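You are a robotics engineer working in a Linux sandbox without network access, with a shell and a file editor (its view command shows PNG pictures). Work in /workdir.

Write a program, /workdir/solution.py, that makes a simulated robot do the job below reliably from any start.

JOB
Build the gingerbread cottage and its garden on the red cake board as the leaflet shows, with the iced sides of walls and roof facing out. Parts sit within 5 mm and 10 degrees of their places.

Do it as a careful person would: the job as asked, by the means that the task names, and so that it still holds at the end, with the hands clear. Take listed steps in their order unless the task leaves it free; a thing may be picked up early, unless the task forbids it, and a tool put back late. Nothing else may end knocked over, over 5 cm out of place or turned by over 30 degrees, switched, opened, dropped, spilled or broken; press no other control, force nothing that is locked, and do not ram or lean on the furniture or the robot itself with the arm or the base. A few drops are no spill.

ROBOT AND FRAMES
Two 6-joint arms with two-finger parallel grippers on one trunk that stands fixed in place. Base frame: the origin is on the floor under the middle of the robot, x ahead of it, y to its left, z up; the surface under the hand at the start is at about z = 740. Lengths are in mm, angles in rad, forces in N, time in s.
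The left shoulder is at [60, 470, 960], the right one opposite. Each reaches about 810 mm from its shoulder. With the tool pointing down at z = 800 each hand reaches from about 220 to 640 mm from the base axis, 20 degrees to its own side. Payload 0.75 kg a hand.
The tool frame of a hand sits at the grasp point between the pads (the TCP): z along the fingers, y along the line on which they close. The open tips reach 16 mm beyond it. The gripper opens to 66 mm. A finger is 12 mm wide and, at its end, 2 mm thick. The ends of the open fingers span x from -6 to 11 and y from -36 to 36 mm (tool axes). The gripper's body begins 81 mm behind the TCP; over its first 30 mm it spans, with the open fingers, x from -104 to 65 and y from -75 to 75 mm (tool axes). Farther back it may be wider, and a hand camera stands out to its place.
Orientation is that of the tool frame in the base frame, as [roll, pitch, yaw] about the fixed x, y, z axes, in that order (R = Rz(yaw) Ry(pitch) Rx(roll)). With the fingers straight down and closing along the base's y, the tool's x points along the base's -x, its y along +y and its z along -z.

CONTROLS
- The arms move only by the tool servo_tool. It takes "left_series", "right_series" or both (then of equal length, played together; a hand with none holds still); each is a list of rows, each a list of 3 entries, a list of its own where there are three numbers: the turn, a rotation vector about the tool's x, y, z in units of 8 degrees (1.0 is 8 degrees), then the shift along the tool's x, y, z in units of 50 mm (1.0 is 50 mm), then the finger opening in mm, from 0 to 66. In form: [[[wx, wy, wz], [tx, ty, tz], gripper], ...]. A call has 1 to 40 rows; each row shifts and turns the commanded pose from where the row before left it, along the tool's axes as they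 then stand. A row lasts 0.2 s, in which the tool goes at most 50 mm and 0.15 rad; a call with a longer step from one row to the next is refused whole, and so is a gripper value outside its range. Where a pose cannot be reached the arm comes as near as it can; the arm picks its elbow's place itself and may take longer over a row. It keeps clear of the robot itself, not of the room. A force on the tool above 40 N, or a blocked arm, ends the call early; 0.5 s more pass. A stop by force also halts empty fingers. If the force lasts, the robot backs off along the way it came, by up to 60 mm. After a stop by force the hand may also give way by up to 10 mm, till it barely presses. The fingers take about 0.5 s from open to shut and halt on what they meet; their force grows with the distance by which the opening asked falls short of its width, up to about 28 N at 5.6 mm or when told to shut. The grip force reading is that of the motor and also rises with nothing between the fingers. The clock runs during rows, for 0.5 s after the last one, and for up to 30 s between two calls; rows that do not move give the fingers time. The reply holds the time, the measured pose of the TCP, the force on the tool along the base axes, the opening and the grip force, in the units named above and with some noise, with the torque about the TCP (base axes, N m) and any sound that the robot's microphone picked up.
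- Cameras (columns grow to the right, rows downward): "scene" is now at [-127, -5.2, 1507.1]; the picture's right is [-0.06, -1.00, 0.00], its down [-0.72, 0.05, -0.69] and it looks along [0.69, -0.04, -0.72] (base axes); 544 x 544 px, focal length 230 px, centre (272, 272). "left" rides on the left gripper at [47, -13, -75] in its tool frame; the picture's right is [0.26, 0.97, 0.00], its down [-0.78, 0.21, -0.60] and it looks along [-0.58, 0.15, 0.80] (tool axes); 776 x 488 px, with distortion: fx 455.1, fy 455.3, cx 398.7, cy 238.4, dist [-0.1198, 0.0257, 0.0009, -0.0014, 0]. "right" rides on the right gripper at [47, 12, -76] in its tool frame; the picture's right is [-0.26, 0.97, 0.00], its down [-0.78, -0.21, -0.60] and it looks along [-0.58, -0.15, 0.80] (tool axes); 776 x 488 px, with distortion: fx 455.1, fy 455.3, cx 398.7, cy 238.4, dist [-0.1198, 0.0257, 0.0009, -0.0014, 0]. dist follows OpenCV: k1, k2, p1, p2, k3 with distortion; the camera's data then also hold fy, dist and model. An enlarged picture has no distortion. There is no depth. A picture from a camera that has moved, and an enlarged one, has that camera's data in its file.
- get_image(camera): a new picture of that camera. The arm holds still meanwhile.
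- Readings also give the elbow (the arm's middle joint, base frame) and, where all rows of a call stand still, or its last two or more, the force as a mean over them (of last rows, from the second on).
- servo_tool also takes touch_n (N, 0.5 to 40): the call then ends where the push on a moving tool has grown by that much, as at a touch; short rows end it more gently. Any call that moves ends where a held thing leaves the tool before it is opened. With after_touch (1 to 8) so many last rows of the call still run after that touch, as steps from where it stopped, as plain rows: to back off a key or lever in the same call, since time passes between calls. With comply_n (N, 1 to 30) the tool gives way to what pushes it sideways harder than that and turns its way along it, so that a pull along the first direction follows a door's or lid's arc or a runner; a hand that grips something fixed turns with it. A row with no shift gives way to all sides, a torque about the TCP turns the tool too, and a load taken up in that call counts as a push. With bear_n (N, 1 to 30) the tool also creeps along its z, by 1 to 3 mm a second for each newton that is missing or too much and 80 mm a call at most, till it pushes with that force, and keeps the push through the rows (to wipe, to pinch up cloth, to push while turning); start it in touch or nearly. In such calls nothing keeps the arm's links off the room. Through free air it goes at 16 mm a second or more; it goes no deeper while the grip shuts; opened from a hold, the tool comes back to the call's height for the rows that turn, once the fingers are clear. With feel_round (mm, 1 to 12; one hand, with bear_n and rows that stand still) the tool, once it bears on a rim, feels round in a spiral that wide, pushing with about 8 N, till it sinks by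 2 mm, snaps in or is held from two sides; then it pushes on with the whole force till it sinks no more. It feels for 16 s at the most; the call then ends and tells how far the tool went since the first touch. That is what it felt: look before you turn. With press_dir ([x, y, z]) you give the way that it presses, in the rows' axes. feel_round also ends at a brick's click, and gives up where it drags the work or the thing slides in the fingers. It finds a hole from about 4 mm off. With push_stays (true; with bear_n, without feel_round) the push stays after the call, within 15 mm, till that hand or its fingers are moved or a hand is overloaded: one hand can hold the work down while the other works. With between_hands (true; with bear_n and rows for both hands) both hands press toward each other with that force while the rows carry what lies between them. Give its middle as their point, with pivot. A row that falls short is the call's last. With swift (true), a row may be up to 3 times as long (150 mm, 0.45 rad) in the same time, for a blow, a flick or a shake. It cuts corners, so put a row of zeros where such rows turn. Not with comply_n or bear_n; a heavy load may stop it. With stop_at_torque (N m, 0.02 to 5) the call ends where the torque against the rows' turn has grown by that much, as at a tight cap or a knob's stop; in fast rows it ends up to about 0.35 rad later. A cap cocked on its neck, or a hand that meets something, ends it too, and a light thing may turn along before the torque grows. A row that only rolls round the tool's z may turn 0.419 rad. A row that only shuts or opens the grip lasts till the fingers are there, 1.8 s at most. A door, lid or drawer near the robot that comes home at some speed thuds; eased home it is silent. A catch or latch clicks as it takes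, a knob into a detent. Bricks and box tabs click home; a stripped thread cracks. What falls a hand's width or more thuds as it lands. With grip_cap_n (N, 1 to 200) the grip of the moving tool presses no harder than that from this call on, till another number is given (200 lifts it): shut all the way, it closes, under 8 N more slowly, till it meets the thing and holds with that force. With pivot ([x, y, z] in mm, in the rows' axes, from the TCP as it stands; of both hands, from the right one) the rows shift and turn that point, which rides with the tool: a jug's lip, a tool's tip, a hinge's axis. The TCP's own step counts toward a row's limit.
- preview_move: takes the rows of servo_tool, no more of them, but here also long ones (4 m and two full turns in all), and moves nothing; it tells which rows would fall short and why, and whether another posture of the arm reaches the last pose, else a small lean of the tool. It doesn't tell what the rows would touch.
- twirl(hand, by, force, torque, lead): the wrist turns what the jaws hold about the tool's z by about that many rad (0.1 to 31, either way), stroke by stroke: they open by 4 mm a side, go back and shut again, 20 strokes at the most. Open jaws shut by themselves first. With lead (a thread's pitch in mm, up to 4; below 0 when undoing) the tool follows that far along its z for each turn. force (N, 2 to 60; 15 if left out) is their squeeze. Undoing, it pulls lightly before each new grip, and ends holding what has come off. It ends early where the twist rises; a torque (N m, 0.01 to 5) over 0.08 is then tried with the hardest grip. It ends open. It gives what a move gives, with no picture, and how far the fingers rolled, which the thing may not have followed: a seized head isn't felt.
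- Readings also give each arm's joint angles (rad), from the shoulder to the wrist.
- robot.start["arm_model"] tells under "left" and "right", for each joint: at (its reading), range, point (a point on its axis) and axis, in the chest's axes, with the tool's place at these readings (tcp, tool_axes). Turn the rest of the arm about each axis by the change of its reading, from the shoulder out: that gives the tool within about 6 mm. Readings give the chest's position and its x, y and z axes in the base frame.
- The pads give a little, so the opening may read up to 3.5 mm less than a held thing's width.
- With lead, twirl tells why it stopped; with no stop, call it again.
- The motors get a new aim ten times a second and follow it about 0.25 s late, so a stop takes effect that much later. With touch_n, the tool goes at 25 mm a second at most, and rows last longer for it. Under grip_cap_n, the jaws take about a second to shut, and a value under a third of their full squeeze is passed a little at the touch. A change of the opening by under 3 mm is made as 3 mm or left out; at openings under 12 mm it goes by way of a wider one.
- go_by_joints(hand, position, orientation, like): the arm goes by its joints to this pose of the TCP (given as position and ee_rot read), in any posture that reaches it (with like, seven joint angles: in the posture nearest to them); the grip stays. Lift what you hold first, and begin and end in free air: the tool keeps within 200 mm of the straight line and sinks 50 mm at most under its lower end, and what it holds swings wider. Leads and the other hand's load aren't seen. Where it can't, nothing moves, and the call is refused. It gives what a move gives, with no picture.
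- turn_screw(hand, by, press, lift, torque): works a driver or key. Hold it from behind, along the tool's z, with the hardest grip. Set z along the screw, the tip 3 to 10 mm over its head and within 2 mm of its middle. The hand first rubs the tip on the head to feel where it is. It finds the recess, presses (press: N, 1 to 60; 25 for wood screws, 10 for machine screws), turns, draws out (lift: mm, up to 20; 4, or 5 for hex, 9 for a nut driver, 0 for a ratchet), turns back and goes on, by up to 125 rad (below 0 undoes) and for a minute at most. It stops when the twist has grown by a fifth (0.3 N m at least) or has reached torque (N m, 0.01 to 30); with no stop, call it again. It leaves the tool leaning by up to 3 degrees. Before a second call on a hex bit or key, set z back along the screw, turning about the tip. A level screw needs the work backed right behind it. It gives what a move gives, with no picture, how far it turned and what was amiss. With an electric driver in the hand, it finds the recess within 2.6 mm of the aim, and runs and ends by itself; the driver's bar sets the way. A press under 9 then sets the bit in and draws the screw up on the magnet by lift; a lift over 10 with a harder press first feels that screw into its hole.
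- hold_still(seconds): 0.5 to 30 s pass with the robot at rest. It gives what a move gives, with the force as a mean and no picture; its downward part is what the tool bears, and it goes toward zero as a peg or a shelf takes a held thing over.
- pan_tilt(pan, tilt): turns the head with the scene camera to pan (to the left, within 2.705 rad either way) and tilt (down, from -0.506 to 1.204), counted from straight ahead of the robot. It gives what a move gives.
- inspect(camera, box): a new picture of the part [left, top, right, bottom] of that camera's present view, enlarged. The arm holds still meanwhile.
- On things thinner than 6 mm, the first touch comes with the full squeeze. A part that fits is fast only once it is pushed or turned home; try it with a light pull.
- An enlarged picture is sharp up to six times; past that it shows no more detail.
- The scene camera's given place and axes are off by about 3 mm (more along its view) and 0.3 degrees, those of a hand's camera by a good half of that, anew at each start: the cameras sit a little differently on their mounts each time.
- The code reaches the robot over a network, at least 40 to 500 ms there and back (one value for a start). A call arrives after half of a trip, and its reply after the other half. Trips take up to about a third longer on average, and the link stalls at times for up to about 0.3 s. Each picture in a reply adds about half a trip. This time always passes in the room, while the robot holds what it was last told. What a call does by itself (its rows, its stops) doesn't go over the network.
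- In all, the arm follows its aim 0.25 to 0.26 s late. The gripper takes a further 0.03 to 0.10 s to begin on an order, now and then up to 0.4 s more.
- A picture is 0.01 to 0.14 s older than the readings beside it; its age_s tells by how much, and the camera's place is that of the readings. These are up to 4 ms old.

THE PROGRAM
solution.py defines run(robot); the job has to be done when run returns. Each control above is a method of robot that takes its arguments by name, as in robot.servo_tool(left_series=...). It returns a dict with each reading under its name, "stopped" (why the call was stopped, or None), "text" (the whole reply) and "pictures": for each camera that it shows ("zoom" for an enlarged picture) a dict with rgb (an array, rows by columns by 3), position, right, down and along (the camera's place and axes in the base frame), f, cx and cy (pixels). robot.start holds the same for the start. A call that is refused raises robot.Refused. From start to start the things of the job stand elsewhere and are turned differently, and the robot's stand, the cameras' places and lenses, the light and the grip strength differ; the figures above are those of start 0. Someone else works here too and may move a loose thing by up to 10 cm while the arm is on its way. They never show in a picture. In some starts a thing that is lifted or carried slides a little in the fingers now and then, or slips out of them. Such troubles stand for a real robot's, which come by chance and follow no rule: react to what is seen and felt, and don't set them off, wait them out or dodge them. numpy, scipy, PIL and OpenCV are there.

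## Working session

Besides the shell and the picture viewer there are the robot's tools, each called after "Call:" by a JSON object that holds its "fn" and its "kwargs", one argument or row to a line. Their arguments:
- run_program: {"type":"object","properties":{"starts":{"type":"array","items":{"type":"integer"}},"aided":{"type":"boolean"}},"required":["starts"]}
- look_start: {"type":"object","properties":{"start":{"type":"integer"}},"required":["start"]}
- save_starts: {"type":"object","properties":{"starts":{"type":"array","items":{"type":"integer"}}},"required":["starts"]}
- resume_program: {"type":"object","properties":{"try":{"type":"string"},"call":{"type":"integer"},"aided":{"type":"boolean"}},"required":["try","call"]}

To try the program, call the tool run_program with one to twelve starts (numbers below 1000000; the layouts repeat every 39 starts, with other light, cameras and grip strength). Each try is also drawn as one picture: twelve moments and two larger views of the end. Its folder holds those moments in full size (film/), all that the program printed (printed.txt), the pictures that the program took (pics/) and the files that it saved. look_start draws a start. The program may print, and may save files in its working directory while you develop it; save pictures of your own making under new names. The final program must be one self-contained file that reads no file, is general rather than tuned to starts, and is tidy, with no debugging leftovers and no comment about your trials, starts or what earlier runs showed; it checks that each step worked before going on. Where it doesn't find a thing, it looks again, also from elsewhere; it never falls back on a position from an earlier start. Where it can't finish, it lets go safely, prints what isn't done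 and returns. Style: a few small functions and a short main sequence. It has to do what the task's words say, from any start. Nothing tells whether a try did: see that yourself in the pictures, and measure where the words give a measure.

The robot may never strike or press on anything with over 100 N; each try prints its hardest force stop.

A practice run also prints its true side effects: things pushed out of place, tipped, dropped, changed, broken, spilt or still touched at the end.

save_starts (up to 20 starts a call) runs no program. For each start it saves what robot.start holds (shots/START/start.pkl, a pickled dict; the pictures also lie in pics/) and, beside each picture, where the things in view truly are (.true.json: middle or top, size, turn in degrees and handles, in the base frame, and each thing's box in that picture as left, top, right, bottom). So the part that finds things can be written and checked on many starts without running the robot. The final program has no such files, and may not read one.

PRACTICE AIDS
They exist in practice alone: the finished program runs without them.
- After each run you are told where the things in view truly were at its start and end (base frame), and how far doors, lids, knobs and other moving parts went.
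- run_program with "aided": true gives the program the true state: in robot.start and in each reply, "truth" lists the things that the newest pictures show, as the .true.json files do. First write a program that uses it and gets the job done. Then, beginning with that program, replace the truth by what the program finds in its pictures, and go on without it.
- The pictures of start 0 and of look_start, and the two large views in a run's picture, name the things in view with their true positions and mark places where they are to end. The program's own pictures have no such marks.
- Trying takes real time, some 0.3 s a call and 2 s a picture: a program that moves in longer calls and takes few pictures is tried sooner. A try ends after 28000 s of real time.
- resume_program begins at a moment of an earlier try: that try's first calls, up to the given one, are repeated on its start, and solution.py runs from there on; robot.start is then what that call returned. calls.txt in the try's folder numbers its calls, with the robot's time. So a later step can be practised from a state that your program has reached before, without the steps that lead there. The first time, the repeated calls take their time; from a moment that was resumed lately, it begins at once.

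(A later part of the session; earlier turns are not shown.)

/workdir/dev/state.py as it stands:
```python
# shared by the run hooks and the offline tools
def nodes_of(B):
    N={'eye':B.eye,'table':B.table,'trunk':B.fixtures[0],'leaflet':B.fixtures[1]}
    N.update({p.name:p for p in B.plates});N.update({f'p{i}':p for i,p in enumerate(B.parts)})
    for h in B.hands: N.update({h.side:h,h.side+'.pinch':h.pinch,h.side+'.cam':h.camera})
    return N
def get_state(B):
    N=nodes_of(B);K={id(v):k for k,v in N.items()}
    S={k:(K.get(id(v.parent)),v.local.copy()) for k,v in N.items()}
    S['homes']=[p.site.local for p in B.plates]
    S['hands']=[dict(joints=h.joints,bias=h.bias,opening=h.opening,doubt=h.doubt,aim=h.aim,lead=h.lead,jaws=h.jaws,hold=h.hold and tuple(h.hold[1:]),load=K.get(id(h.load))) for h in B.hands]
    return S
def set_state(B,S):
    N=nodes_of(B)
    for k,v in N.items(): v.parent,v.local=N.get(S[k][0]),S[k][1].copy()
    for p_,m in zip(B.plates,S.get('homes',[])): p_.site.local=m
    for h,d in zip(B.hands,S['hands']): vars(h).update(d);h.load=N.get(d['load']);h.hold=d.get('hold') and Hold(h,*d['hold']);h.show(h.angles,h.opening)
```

```bash
cd /workdir; cat src/a_geometry.py; cat dev/hooks.py; cat dev/sub.py; cat dev/params.json; cat dev/build.py; cat tmp/id1.py
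```

```text
"""Builds the gingerbread cottage and its garden on the cake board.

The program keeps a model of every thing on the table and fits it to the camera pictures.
Each part is picked, passed between the hands where needed, steered over its place by sight,
eased in and checked. Lengths are in mm, poses are 4 x 4 matrices.
"""
import itertools
from collections import namedtuple
from contextlib import contextmanager, suppress
from functools import cache, cached_property, partial

import cv2
import numpy as np
from numpy.linalg import inv, norm
from scipy.spatial import cKDTree
from scipy.spatial.transform import Rotation

TABLE = 740.0
PLATE = 12.0
SLOPE = 40.0
X, Y, Z = np.eye(3)
RANDOM = np.random.default_rng(1)


class Setback(Exception):
    """A step didn't work, so it has to be looked at and tried again."""


class Shortfall(Setback):
    """An arm didn't get all the way."""


# ---------------------------------------------------------------- poses

def pose(rotation=np.eye(3), position=(0, 0, 0)):
    matrix = np.zeros((np.shape(rotation)[:-2] or np.shape(position)[:-1]) + (4, 4))
    matrix[..., :3, :3], matrix[..., :3, 3], matrix[..., 3, 3] = rotation, position, 1
    return matrix


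def shift(x=0.0, y=0.0, z=0.0):
    return pose(position=(x, y, z))


def turn(axis, degrees):
    return pose(Rotation.from_rotvec(np.multiply.outer(np.radians(degrees), axis)).as_matrix())


def apply(matrix, points):
    offset = matrix[:3, 3] if matrix.ndim == 2 else matrix[:, None, :3, 3]
    return np.asarray(points, float) @ matrix[..., :3, :3].swapaxes(-1, -2) + offset


def unit(vectors):
    return vectors / (norm(vectors, axis=-1, keepdims=True) + 1e-12)


def rotation_vector(matrix):
    return Rotation.from_matrix(matrix[..., :3, :3]).as_rotvec()


def gap(a, b):
    """Distance in mm and angle in degrees between two poses."""
    cosine = ((a * b)[..., :3, :3].sum((-1, -2)) - 1) / 2
    return norm((a - b)[..., :3, 3], axis=-1), np.degrees(np.arccos(cosine.clip(-1, 1)))


def frame(z, x, position=(0, 0, 0)):
    """The pose with this z axis whose x axis is nearest to x."""
    z = unit(np.asarray(z, float))
    x = unit(x - z * (z * x).sum(-1, keepdims=True))
    return pose(np.stack([x, np.cross(z, x), z], -1), position)


def straight(a, b, count):
    """Poses along the straight way from a to b."""
    step, shares = inv(a) @ b, np.linspace(0, 1, count)[:, None]
    return a @ pose(Rotation.from_rotvec(shares * rotation_vector(step)).as_matrix(), shares * step[:3, 3])


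def thinned(points, spacing):
    """One of the points from each cell of a grid."""
    return points[np.unique(np.round(points / spacing), axis=0, return_index=True)[1]]


# ---------------------------------------------------------------- arm kinematics

SHOULDER = {'left': np.array([60, 470, 960.0]), 'right': np.array([60, -470, 960.0])}
MIRROR = {'left': np.array([-1, 1, 1, -1, 1, -1]), 'right': np.ones(6)}
UPPER_ARM, FOREARM, HAND = np.array([59.55, 0, 300]), 300.0, 199.8


def spin(axis, angle):
    """Rotation matrices about axis number 0, 1 or 2."""
    i, j = (axis + 1) % 3, (axis + 2) % 3
    matrix = np.zeros(np.shape(angle) + (3, 3))
    matrix[..., axis, axis] = 1
    matrix[..., i, i] = matrix[..., j, j] = np.cos(angle)
    matrix[..., j, i], matrix[..., i, j] = np.sin(angle), -np.sin(angle)
    return matrix


def links(side, joints):
    """Poses of the upper arm, the forearm and the tool."""
    q = (joints * MIRROR[side]).T
    upper = pose(spin(2, q[0]) @ spin(1, q[1]), SHOULDER[side])
    fore = upper @ pose(spin(1, q[2]) @ spin(2, q[3]), UPPER_ARM)
    return upper, fore, fore @ pose(spin(1, q[4]) @ spin(2, q[5]), FOREARM * Z) @ shift(z=HAND)


def tool_pose(side, joints):
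    return links(side, joints)[2]


def joints_for(side, tool):
    """Joint angles for a tool pose or an array of them; NaN where the arm is too short."""
    wrist = tool[..., :3, 3] - HAND * tool[..., :3, 2] - SHOULDER[side]
    upper, crook = norm(UPPER_ARM), np.arctan2(UPPER_ARM[0], UPPER_ARM[2])
    cosine = ((wrist ** 2).sum(-1) - upper ** 2 - FOREARM ** 2) / (2 * upper * FOREARM)
    bend = np.arccos(np.where(abs(cosine) <= 1, cosine, np.nan))
    waist = np.arctan2(wrist[..., 1], wrist[..., 0])
    lean = (np.arctan2(norm(wrist[..., :2], axis=-1), wrist[..., 2]) - crook
            - np.arctan2(FOREARM * np.sin(bend), upper + FOREARM * np.cos(bend)))
    rest = (spin(2, waist) @ spin(1, lean + bend + crook)).swapaxes(-1, -2) @ tool[..., :3, :3]
    hand = [np.arctan2(rest[..., 1, 2], rest[..., 0, 2]), np.arccos(rest[..., 2, 2].clip(-1, 1)),
            np.arctan2(rest[..., 2, 1], -rest[..., 2, 0])]
    return np.stack([waist, lean, bend + crook] + hand, -1) * MIRROR[side]


# ================================================================ DEV HOOKS
import pickle as _pk, time as _tm, traceback as _tb, os as _os, functools as _ft
cv2.setNumThreads(1)
np.set_printoptions(precision=1,suppress=True,linewidth=250)
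_D=dict(n=0,t=0,B=None,truth=None,log=None,pk=None)
def _say(*a):
    print(f"[{_D['n']} {_D['t']:.0f}s]",*a,file=_D['log'],flush=True)
def _rec(**k): _pk.dump(dict(k,n=_D['n'],t=_D['t']),_D['pk']);_D['pk'].flush()
class _Robot:
    def __init__(s,r): s.r=r;s.start=r.start;s.Refused=r.Refused
    def __getattr__(s,name):
        def call(**k):
            r=getattr(s.r,name)(**k);_D['n']+=1;_D['t']=r.get('t',_D['t'])
            if r.get('truth'): _D['truth']=r['truth']
            for p_ in r['pictures'].values(): p_['n']=_D['n']
            odd=[l for l in r['text'].split('\n') if any(w in l for w in('heard','stopped','reach','body'))]
            if odd: _say('!!',odd)
            if name!='inspect': _rec(kind='call',name=name,r={a:b for a,b in r.items() if a not in('pictures','text','truth')},aims=[h.aim for h in _D['B'].hands] if _D['B'] else None,ways=[h.lead for h in _D['B'].hands] if _D['B'] else None,side=[a[0] for a in k if 'series' in a])
            return r
        return call
def _wrap(owner,name,around):
    f=owner[name] if isinstance(owner,dict) else getattr(owner,name)
    g=_ft.wraps(f)(lambda *a,**k: around(f,*a,**k))
    owner.__setitem__(name,g) if isinstance(owner,dict) else setattr(owner,name,g)
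def _init(f,s,*a): f(s,*a);_D['B']=s
_wrap(Bench,'__init__',_init)
def _view(f,s,camera,picture): f(s,camera,picture);s.n=picture.get('n')
_wrap(View,'__init__',_view)
def _dev(a,b):
    d=inv(a)@b;return np.r_[b[:3,3]-a[:3,3],np.degrees(a[:3,:3]@rotation_vector(d))]
def _fit(f,views,bodies,sought,subject,steady={}):
    B=_D['B'];pre=get_state(B);K={id(v):k for k,v in nodes_of(B).items()};p0={n:n.pose for n in sought};t=_tm.process_time();s0=subject.pose@shift(*subject.shape.middle)
    fit=f(views,bodies,sought,subject,steady)
    tr=''
    if _D['truth'] and subject in B.parts and subject.parent:
        c=min(_D['truth'],key=lambda t:norm(np.array(t['centre'])-subject.centre));tr=f"est-true {subject.centre-c['centre']} tilt {c['tilt']}"
    _rec(kind='fit',pre=pre,post=get_state(B),views=[(K[id(v.camera)],v.n) for v in views],sought={K[id(n)]:s for n,s in sought.items()},steady={K[id(n)]:s for n,s in steady.items()},subject=K.get(id(subject)),truth=_D['truth'],support=fit.support(subject))
    _say(f"   fit {subject.name} sup {fit.support(subject):.2f} agr",' '.join(f'{fit.agreement(v):.2f}' for v in views),f"w{fit.sigmas[0]/list(sought.values())[0][0] if sought else 0:.0f} cpu {_tm.process_time()-t:.1f}",'moved',_dev(s0,subject.pose@shift(*subject.shape.middle)),
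         ' '.join(f'{K[id(n)]} {_dev(p0[n],n.pose) if n in B.hands else _dev(pre[K[id(n)]][1],n.local)}' for n in sought if n is not subject),tr)
    return fit
_wrap(globals(),'careful_fit',_fit)
def _fp(f,s,plate):
    r=f(s,plate);_say(f'plate {plate.name} at {plate.pose[:2,3]} off home {_dev(plate.site.pose,plate.pose)}');return r
_wrap(Bench,'find_plate',_fp)
def _steer(f,s,target,*a,**k):
    d=_dev(s.pose,target);n=_D['n'];f(s,target,*a,**k);_say(f'   steer {s.side} {d} left {_dev(target,s.pose)} calls {_D["n"]-n}')
_wrap(Hand,'steer',_steer)
def _home(f,s,target,points=PAD[None],*a):
    n=_D['n'];f(s,target,points,*a);m=shift(*points.mean(0));_say(f'   home {s.side} left {_dev(target@m,s.pose@m)} calls {_D["n"]-n}')
_wrap(Hand,'home_in',_home)
def _travel(f,s,hand,tool,*a):
    n=_D['n'];t=_tm.process_time();f(s,hand,tool,*a)
    if n!=_D['n']: _say(f'   travel {hand.side} to {tool[:3,3]} z {np.round(tool[:3,2]*10)} left {_dev(tool,hand.pose)} q {np.round(hand.joints*10)} bias {np.degrees(hand.bias)} cpu {_tm.process_time()-t:.1f}')
_wrap(Bench,'travel',_travel)
def _plan(f,s,part,site,*a):
    t=_tm.process_time();plan,to=f(s,part,site,*a)
    if a: _say('relaxed',a);return plan,to
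    _say(f"plan {part.name} {plan.hold.hand.side} cost {plan.cost:.1f} pad {apply(plan.hold.tool,PAD)} w {plan.hold.width}",f'-> pad {apply(plan.taker.tool,PAD)}' if plan.taker else '',f'STOPOVER {to.pose[:3,3]} {to.pose[:3,2]}'*(to is not site),f'cpu {_tm.process_time()-t:.1f}');return plan,to
_wrap(Bench,'plan',_plan)
def _grip(f,s,o):
    n=_D['n'];f(s,o)
    if n!=_D['n'] and o==0: _say(f'   shut {s.side} {s.opening}')
_wrap(Hand,'grip',_grip)
def _misfit(f,*a): r=f(*a);_say(f'      misfit h {r[0].mean():.1f} max {r[0].max():.1f} aside {r[1]:.1f}');return r
_wrap(globals(),'misfit',_misfit)
def _named(f,*a,**k):
    _say(f.__name__,*[x.name for x in a if isinstance(x,Body)])
    try: return f(*a,**k)
    except Setback as e: _say('SETBACK',f.__name__,e);raise
for _n in('pick_up','hand_over','ease_in','let_go','drag','set_down'):
    if _n in globals(): _wrap(globals(),_n,_named)
def _advance(f,*a,**k):
    try: return f(*a,**k)
    except Setback as e: _say('SETBACK',e);raise
_wrap(globals(),'advance',_advance)
def _install(f,B,part,*a):
    i=B.parts.index(part)
    if ONLY is not None and i not in ONLY: return True
    t=_D['t'];r=f(B,part,*a);m=shift(*part.shape.middle);_say('=====' if _D['t']>t else '-----',i,part.name,f"{_D['t']-t:.0f}s",_dev(min(part.site.pose@part.turns,key=lambda a:gap(a,part.pose)[1])@m,part.pose@m));return r
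_wrap(globals(),'install',_install)
_wrap(Bench,'find',_advance)
def _snaps(f,s,body,hands):
    _D['views']=f(s,body,hands);_D['pre']=get_state(s);return _D['views']
_wrap(Bench,'snaps',_snaps)
def _identify(f,s,part,spot):
    t=_tm.process_time();former=(part.parent is not None,part.pose);r=f(s,part,spot);K={id(v):k for k,v in nodes_of(s).items()};tr=''
    if _D['truth']:
        c=min(_D['truth'],key=lambda t:norm(np.array(t['centre'])-part.centre));tr=f"est-true {part.centre-c['centre']} tilt {c['tilt']} {c['name']}"
    _rec(kind='fit',what='identify',spot=spot,former=former,pre=_D['pre'],post=get_state(s),views=[(K[id(v.camera)],v.n) for v in _D['views']],subject=K[id(part)],truth=_D['truth'],support=0,ok=r)
    _say(f'identify {part.name} {r} at {part.centre} tilt {np.degrees(np.arccos(part.pose[2,2])):.0f} on',part.parent and part.parent.name,f'cpu {_tm.process_time()-t:.1f}',tr);return r
_wrap(Bench,'identify',_identify)
_run=run
def run(robot):
    _D['log']=open('dev.log','w');_D['pk']=open('dev.pkl','wb');_pk.dump(robot.start,open('start.pkl','wb'))
    try: (globals().get('experiment') or _run)(_Robot(robot))
    except Exception: _say(_tb.format_exc());print(_tb.format_exc()[-700:])
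    _say('END cpu',_tm.process_time());_rec(kind='end',post=get_state(_D['B']))
def sub(f,a,b):
    import glob
    f=glob.glob('/workdir/src/'+f+'*.py')[0];s=open(f).read();assert s.count(a)==1,(f,s.count(a),a);open(f,'w').write(s.replace(a,b))
def between(f,a,b,new):
    import glob
    f=glob.glob('/workdir/src/'+f+'*.py')[0];s=open(f).read();assert s.count(a)==1,(f,a);i=s.index(a);j=s.index(b,i) if b else len(s);open(f,'w').write(s[:i]+new+s[j:])
{"bar_w": 5.4, "bar_b": 2.05, "eave": 55.52, "house": 45.84, "doorx": -23.52, "doory": -18.97, "tx0": 85.96, "ty": 107.96, "tx1": 15.76, "ly": 95.21, "lx": -46.33, "fy": 97.09, "fx": -102.68, "rx0": -61.58, "rx1": -103.62, "ry": 30.07, "slots_y": -18.94, "ttx": 69.62, "tcy": 49.95, "tcy2": -30.2, "tcx": -0.23, "trx": -124.6, "try": 24.93, "try0": 0.21, "fi6": 4.73, "fi7": 19.07, "fz1": -51.16, "fx1": -26.93, "fx2": 26.91, "fi4": 4.63, "fi5": 22.13, "fz2": -43.43, "fx3": -24.71, "fx4": 28.19, "fz3": -32.39, "fx5": -21.08, "fx6": 20.01, "fi2": 4.23, "fi3": 19.53, "fz4": 16.8, "fx7": -1.9, "fx8": 7.83, "fi0": 0, "fi1": 1.6, "rail_l": 73.23, "play": 1.07, "rail_h": 8.9, "bar_d": 2.51, "stop_l": 12.74, "stop_s": 131.48, "stop_h": 8.97, "bl": 248.9, "bw": 279.42, "door_h": 11.23, "lap": 5.84, "trw": 8.97, "tree_h": 11.96, "fence_h": 11.33, "c0": 9.61, "c1": 7.89, "c2": 3.45, "c_h": 16.28, "r0": 13.93, "r1": 12.88, "r2": 9.77, "r3": 10.0, "r_h": 5.35, "hw": 6.1, "hb": 2.07, "h0": 12.33, "h1": 20.02, "h2": 12.85, "rox": 0.63, "rl": 318.8, "rw": 227.3, "h3": 12.82, "h4": 5.24, "toy0": -0.33, "tl": 297.99, "tw": 229.13, "h5": 12.54, "h6": 12.44, "tc0": 7.97, "tc1": 6.7, "tc_h": 16.32, "tr_0": 12.94, "tr_1": 9.49, "tr_h": 4.19, "wslot": 31.97, "slot_w": 3.66, "wwx": 18.87, "wwz": 34.62, "wwh": 10.97, "ice_w": 1.12, "ice_h": 0.62, "notchx":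 7.85, "notchz": 86.07, "holew": 4.54, "hole0": 37.93, "hole1": 57.44, "scz": 14.12, "scd": 16.2, "scr": 7.98, "tab0": 51.39, "tab1": 35.95, "tabh": 10.1, "dw3": 43.73, "dw1": 8.51, "dw2": 39.82, "dw0": 29.81, "gslot": 33.92, "rwz": 78.72, "rwr": 11.03, "archr": 16.99, "archz": 31.29, "gwz": 34.52, "gwh": 14.06, "do0": 30.25, "do1": 8.76, "do2": 37.92, "doz": 28.17, "dor": 6.2, "chx": 15.1, "chy": 12.32, "chz": 11.06, "chtop": 33.92, "tox": 3.43, "toy": 6.0, "toz": -1.13, "tr0": 16.56, "tr1": 10.48, "tr2": 36.79, "tr3": 17.64, "tr4": 5.69, "tr5": 54.83, "tr6": 10.57, "ga0": 21.78, "ga1": 40.98, "ga3": 6.17, "ga2": 58.44, "fe0": 27.95, "fe1": 21.78, "fe2": 14.42, "fe3": 31.91, "ballz": 52.5, "ballr": 10.8, "stick": 2.5, "gd0": 8.87, "gd1": 8.82, "gd2": 8.62, "gd3": 6.74, "gd4": 3.0, "bar_r": 1.5, "roy": 3.57, "gx5": -19.67, "gx6": 18.58, "gy2": 5.31, "gy3": 22.82, "gz0": 17.15, "gx7": -1.02, "gx8": 8.82, "gy0": -0.13, "gy1": 1.73, "ra": 15.06, "rb": 27.88, "rc": -51.66, "rd": 27.54, "re": -45.2, "rf": 24.69, "rg": -40.66, "rh": 19.86, "ri": -33.97, "rj": 26.07, "rk": 6.78, "b1": 5.1}# build.py dev [ONLY] [extra file] | final
import sys,re;sys.path.insert(0,'/workdir/dev')
from lib import *
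s=source()
s=re.sub(r"\bp\('(\w+)', (-?[\d.]+)\)",lambda m:'%g'%round(PARAMS.get(m[1],float(m[2])),1),s)
if sys.argv[1]=='dev':
    s="import os\nfor _k in('OMP_NUM_THREADS','OPENBLAS_NUM_THREADS'): os.environ[_k]='1'\n"+s+f"\nONLY={sys.argv[2] if len(sys.argv)>2 else None}\n"+open('/workdir/dev/state.py').read()+open('/workdir/dev/hooks.py').read()+''.join(open(f).read() for f in sys.argv[3:])
open('/workdir/solution.py','w').write(s);compile(s,'solution.py','exec');print(len(s.split('\n')),'lines')
import sys;sys.path.insert(0,'/workdir/dev')
argv=sys.argv;sys.argv=argv[:1]
from rec import *
R=Run(argv[1])
for n in argv[2:]:
    r=[x for x in R.fits if x['n']==int(n) and x.get('what')=='identify'][0]
    set_state(R.B,r['pre']);V=R.views(r);B=R.B;part=R.N[r['subject']]
    print('holder',B.holder(part),part.parent.name)
    hands=[v.camera.parent for v in V[1:]]
    careful_fit(V,B.bodies(part),{h:h.doubt*BIAS_SIGMA for h in hands},B.board)
    heart,pivot=shift(*part.shape.heart),Body('pivot');former=part.pose
    sil=Silhouette(V,B.bodies(part),part.shape);found,starts=sil.guesses(r['spot']),[former@heart]
    for guess in [frame(Z, found[0, :3, 0], found[0, :3, 3]), *found]:
        d,g=gap(guess @ part.turns[:, None], np.array(starts))
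        if len(starts) < 30 and ((d > 8) | (g > 22)).all(): starts.append(guess)
    part.parent,part.local=pivot,inv(heart);H={h:0.3*BIAS_SIGMA for h in hands};before=snapshot(H)
    for pivot.local in starts[:8]:
        restore(before);s=pivot.local
        fit=Fit(V,B.bodies(),{pivot:(2,2,2,6,6,6)},H,rough=(8,4)[part.is_round:])
        print(n,dev(former@heart,s),dev(former@heart,pivot.local),'ev %.1f cover %.3f sup %.2f steady %.2f'%(fit.evidence(part),sil.cover(pivot.local[None],0.7)[0],fit.support(part),B.steadiness(part)))
```

```bash
cd /workdir; cat dev/dips.py; timeout 100 python dev/dips.py | tail -60; cat dev/rec.py | head -40; ls runs | tail -15
```

```text
import re,glob,sys
for d in sorted(glob.glob('/workdir/runs/02[0-9]*')):
    L=open(d+'/dev.log').read().split('\n');on=False;M=[];out=[]
    for l in L:
        if 'ease_in lollipop' in l and 'SETBACK' not in l: on=True;M=[];out.append('|')
        elif on and ('let_go' in l or 'SETBACK' in l): on=False
        elif on and (m:=re.match(r'\[(\d+) .*misfit h (\S+) max \S+ aside (\S+)',l)):
            M.append((int(m[1]),float(m[2]),float(m[3])))
            if len(M)>=3 and M[-2]==M[-3] and M[-1][0]==M[-2][0]+4 and M[-1][1]>M[-2][1]+1 and M[-2][1]<9.6 and M[-1][1]>8:
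                out.append(f"{M[-1][0]}:{M[-2][2]}>{M[-1][2]}{'OK' if M[-1][1]<15.3 else 'x'}({M[-1][1]})")
    print(d[-11:],' '.join(out))
/020_start0 | 115:0.3>0.4OK(10.6) | 985:0.6>1.5OK(13.1) | 1052:0.1>1.6OK(11.5)
020_start10 | 879:0.5>1.4OK(11.7) | | 1013:1.3>0.4OK(13.6)
020_start16 | 1046:0.5>1.6OK(12.0) | 1101:0.2>1.9OK(12.1)
020_start21 
020_start24 | 1009:0.4>0.8OK(15.2) 1030:0.5>1.3OK(15.2) 1053:0.7>2.4x(15.5) | 1081:0.6>1.6OK(12.6) | 1131:0.5>1.4x(15.3) 1163:0.5>1.1OK(11.5) | 1238:0.1>2.1x(15.5) 1271:0.7>1.6x(15.5) 1302:3.1>1.8OK(13.8)
020_start25 | | 1062:0.7>0.8OK(11.4)
020_start26 | 907:0.4>0.4x(15.7) 923:0.5>1.1OK(14.6) | 983:0.0>1.2OK(13.6)
020_start29 | 1013:0.6>0.5x(15.5) 1032:0.7>1.0x(15.4) 1046:0.4>2.3OK(12.5) | | 1178:1.0>1.9x(15.6) 1213:1.9>1.1x(15.7) 1247:2.8>2.5x(15.7) | 1271:0.3>1.8OK(12.7)
/020_start3 | | 1030:0.1>1.6OK(11.9) | 1108:0.5>2.2OK(9.7)
020_start34 | 272:0.3>1.4OK(10.6) | 1368:0.4>1.5OK(12.0) | 1448:1.9>2.6OK(15.2) 1479:2.4>0.2OK(13.2)
/020_start5 | 997:0.6>1.1OK(12.4) | | 1120:0.1>1.4OK(12.1)
/020_start7 | 130:0.3>1.3OK(11.4) | 1041:0.6>1.5OK(15.1) 1090:0.8>0.9OK(15.2) 1140:2.0>1.4OK(11.3) | 1196:0.4>1.4x(16.5) 1213:0.4>1.7OK(10.3)
/021_start0 | 108:0.7>1.9OK(14.1) | 389:0.5>1.3OK(11.8) | 454:0.5>1.3OK(11.8)
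021_start10 | 371:0.5>2.0x(15.5) 400:0.6>1.8OK(8.9) | | 502:0.6>0.8OK(9.5)
021_start16 | 276:0.5>1.0OK(11.1) | 325:0.2>1.3OK(11.9)
021_start21 | 348:0.5>1.3x(15.5) 375:0.3>0.3x(15.4) 414:1.8>0.8OK(8.9) | 484:0.6>1.3x(15.8) 504:0.5>1.4OK(10.9)
021_start24 | 307:0.5>0.6OK(11.7) | 367:0.7>1.5OK(10.2)
021_start25 | 268:0.2>0.9OK(12.2) | 328:0.1>0.8OK(13.6)
021_start26 | 358:0.5>1.7OK(11.4) | 415:0.5>0.4OK(12.2)
021_start29 | 381:0.3>1.0x(15.4) 397:0.5>1.9x(15.5) 422:0.1>0.6OK(11.8) | 483:0.5>1.2OK(11.8)
/021_start3 | | 321:0.5>1.8OK(12.1) | 389:0.3>1.0OK(12.6)
021_start30 | 133:2.5>1.9OK(9.6) | 423:0.7>1.5x(15.9) 436:0.6>1.6x(16.0) | 552:0.3>0.5OK(11.8) | 616:0.5>1.5OK(14.3)
021_start34 | | 154:0.3>1.0OK(12.2) | 556:0.8>1.1x(15.8) 602:0.6>3.4x(15.9) 632:0.7>2.3OK(8.8) | 691:0.7>1.1OK(11.9)
/021_start9 | 327:0.2>1.1x(16.3) 345:0.4>1.3OK(12.4) | 409:0.6>1.9OK(11.2)
022_start40 | | 154:0.7>1.3x(16.1) 168:0.6>1.2x(16.2) 184:0.5>1.9x(16.3) | | 331:0.6>1.9x(16.6) 347:0.5>2.0x(16.6) 366:0.5>1.8x(16.8) | | 504:0.4>1.1x(16.1) 520:0.2>2.6x(16.2) 549:0.5>1.3x(16.1)
022_start45 | 1028:0.4>1.0OK(14.4) | 1088:0.4>2.3x(15.7) 1109:0.7>1.0OK(11.6)
022_start47 | 909:0.4>1.5OK(12.0) | 979:0.4>0.9OK(11.8)
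022_start49 | 871:0.1>1.7OK(10.7) | | 992:0.3>1.1OK(12.6)
022_start53 | 1065:0.3>3.1OK(10.6) 1082:0.6>1.2OK(15.2) 1121:0.2>0.7OK(14.9) | 1215:0.5>1.6x(15.7) 1233:0.3>2.0x(15.9) 1248:0.4>0.8OK(12.1)
022_start60 
022_start65 | 908:0.7>1.2x(15.4) 925:0.6>0.7x(15.5) 940:0.6>1.5x(15.4) | 966:0.6>0.6OK(14.0) | 1013:0.5>1.2OK(13.8)
022_start71 | 992:0.5>0.5x(15.7) 1012:0.4>1.0x(15.6) 1033:0.6>0.9x(15.7) | 1064:0.4>1.6OK(11.1) | 1113:0.5>1.6x(15.5) 1146:0.6>0.9OK(11.6) |
022_start72 | 1222:0.4>1.7OK(11.4) | 1286:0.7>1.0x(15.5) 1303:0.2>2.0OK(12.0)
022_start73 | | 151:0.5>0.2OK(11.7) | 1215:2.8>1.6x(15.6) 1238:0.6>1.5x(15.4) 1257:0.2>1.5x(15.5) | 1286:0.2>0.4OK(12.0) | 1346:0.3>1.2OK(12.5)
022_start75 | 1019:0.2>1.2OK(10.8) | 1081:0.3>1.4OK(11.4)
022_start77 | | 876:0.2>0.9OK(13.2) | 942:0.4>1.4OK(11.1)
# offline access to a run's records
import sys;sys.path.insert(0,'/workdir/dev')
from lib import *
use(globals(),'abcdefgh');exec(open('/workdir/dev/state.py').read())
np.set_printoptions(precision=1,suppress=True,linewidth=220)
def folder(run): return sorted(glob.glob(f"/workdir/runs/{run}*"))[0]
def records(run):
    out=[];f=open(folder(run)+'/dev.pkl','rb')
    while True:
        try: out.append(pickle.load(f))
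        except Exception: return out
class Run:
    Refused=KeyError
    def __init__(s,run):
        s.dir=folder(run);s.start=pickle.load(open(s.dir+'/start.pkl','rb'));s.B=Bench(s);s.N=nodes_of(s.B);s.recs=records(run);s.fits=[r for r in s.recs if r['kind']=='fit']
        s.pic=dict(zip([int(l.split()[0]) for l in open(s.dir+'/calls.txt') if 'inspect' in l],sorted((f[:-4] for f in glob.glob(s.dir+'/pics/*_zoom.png')),key=lambda f:int(f.split('/')[-1].split('_')[0]))))
    def fit(s,n): return [r for r in s.fits if r['n']>=n][0]
    def views(s,r): return [View(s.N[c],load(s.pic[n])) for c,n in r['views']]
    def refit(s,r):
        set_state(s.B,r['pre']);V=s.views(r);return V,careful_fit(V,s.B.bodies(),{s.N[k]:v for k,v in r['sought'].items()},s.N[r['subject']],{s.N[k]:v for k,v in r['steady'].items()})
def dev(a,b):
    d=inv(a)@b;return np.r_[b[:3,3]-a[:3,3],np.degrees(a[:3,:3]@rotation_vector(d))]
if __name__=='__main__':
    # rec.py RUN pre|post|raw|refit cols scale n...
    R=Run(sys.argv[1]);ims=[];labs=[];sc=float(sys.argv[4])
    for a in sys.argv[5:]:
        n,_,sel=a.partition(':');r=R.fit(int(n))
        if sys.argv[2]=='refit': V,f=R.refit(r);print(n,f.support(R.N[r['subject']]),[round(f.agreement(v),2) for v in V])
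        else: set_state(R.B,r['pre' if sys.argv[2]=='pre' else 'post']);V=R.views(r)
        for i,(v,(c,k)) in enumerate(zip(V,r['views'])):
            if sel and str(i) not in sel: continue
            im=v.rgb[...,::-1].copy() if sys.argv[2]=='raw' else overlay(v,R.B.bodies())
            ims.append(cv2.resize(im,None,fx=sc,fy=sc,interpolation=cv2.INTER_AREA));labs.append(f'{k} {c}')
    montage(ims,int(sys.argv[3]),'/workdir/tmp/a.png',labs)
021_start30
021_start34
021_start9
022_start40
022_start45
022_start47
022_start49
022_start53
022_start60
022_start65
022_start71
022_start72
022_start73
022_start75
022_start77
```

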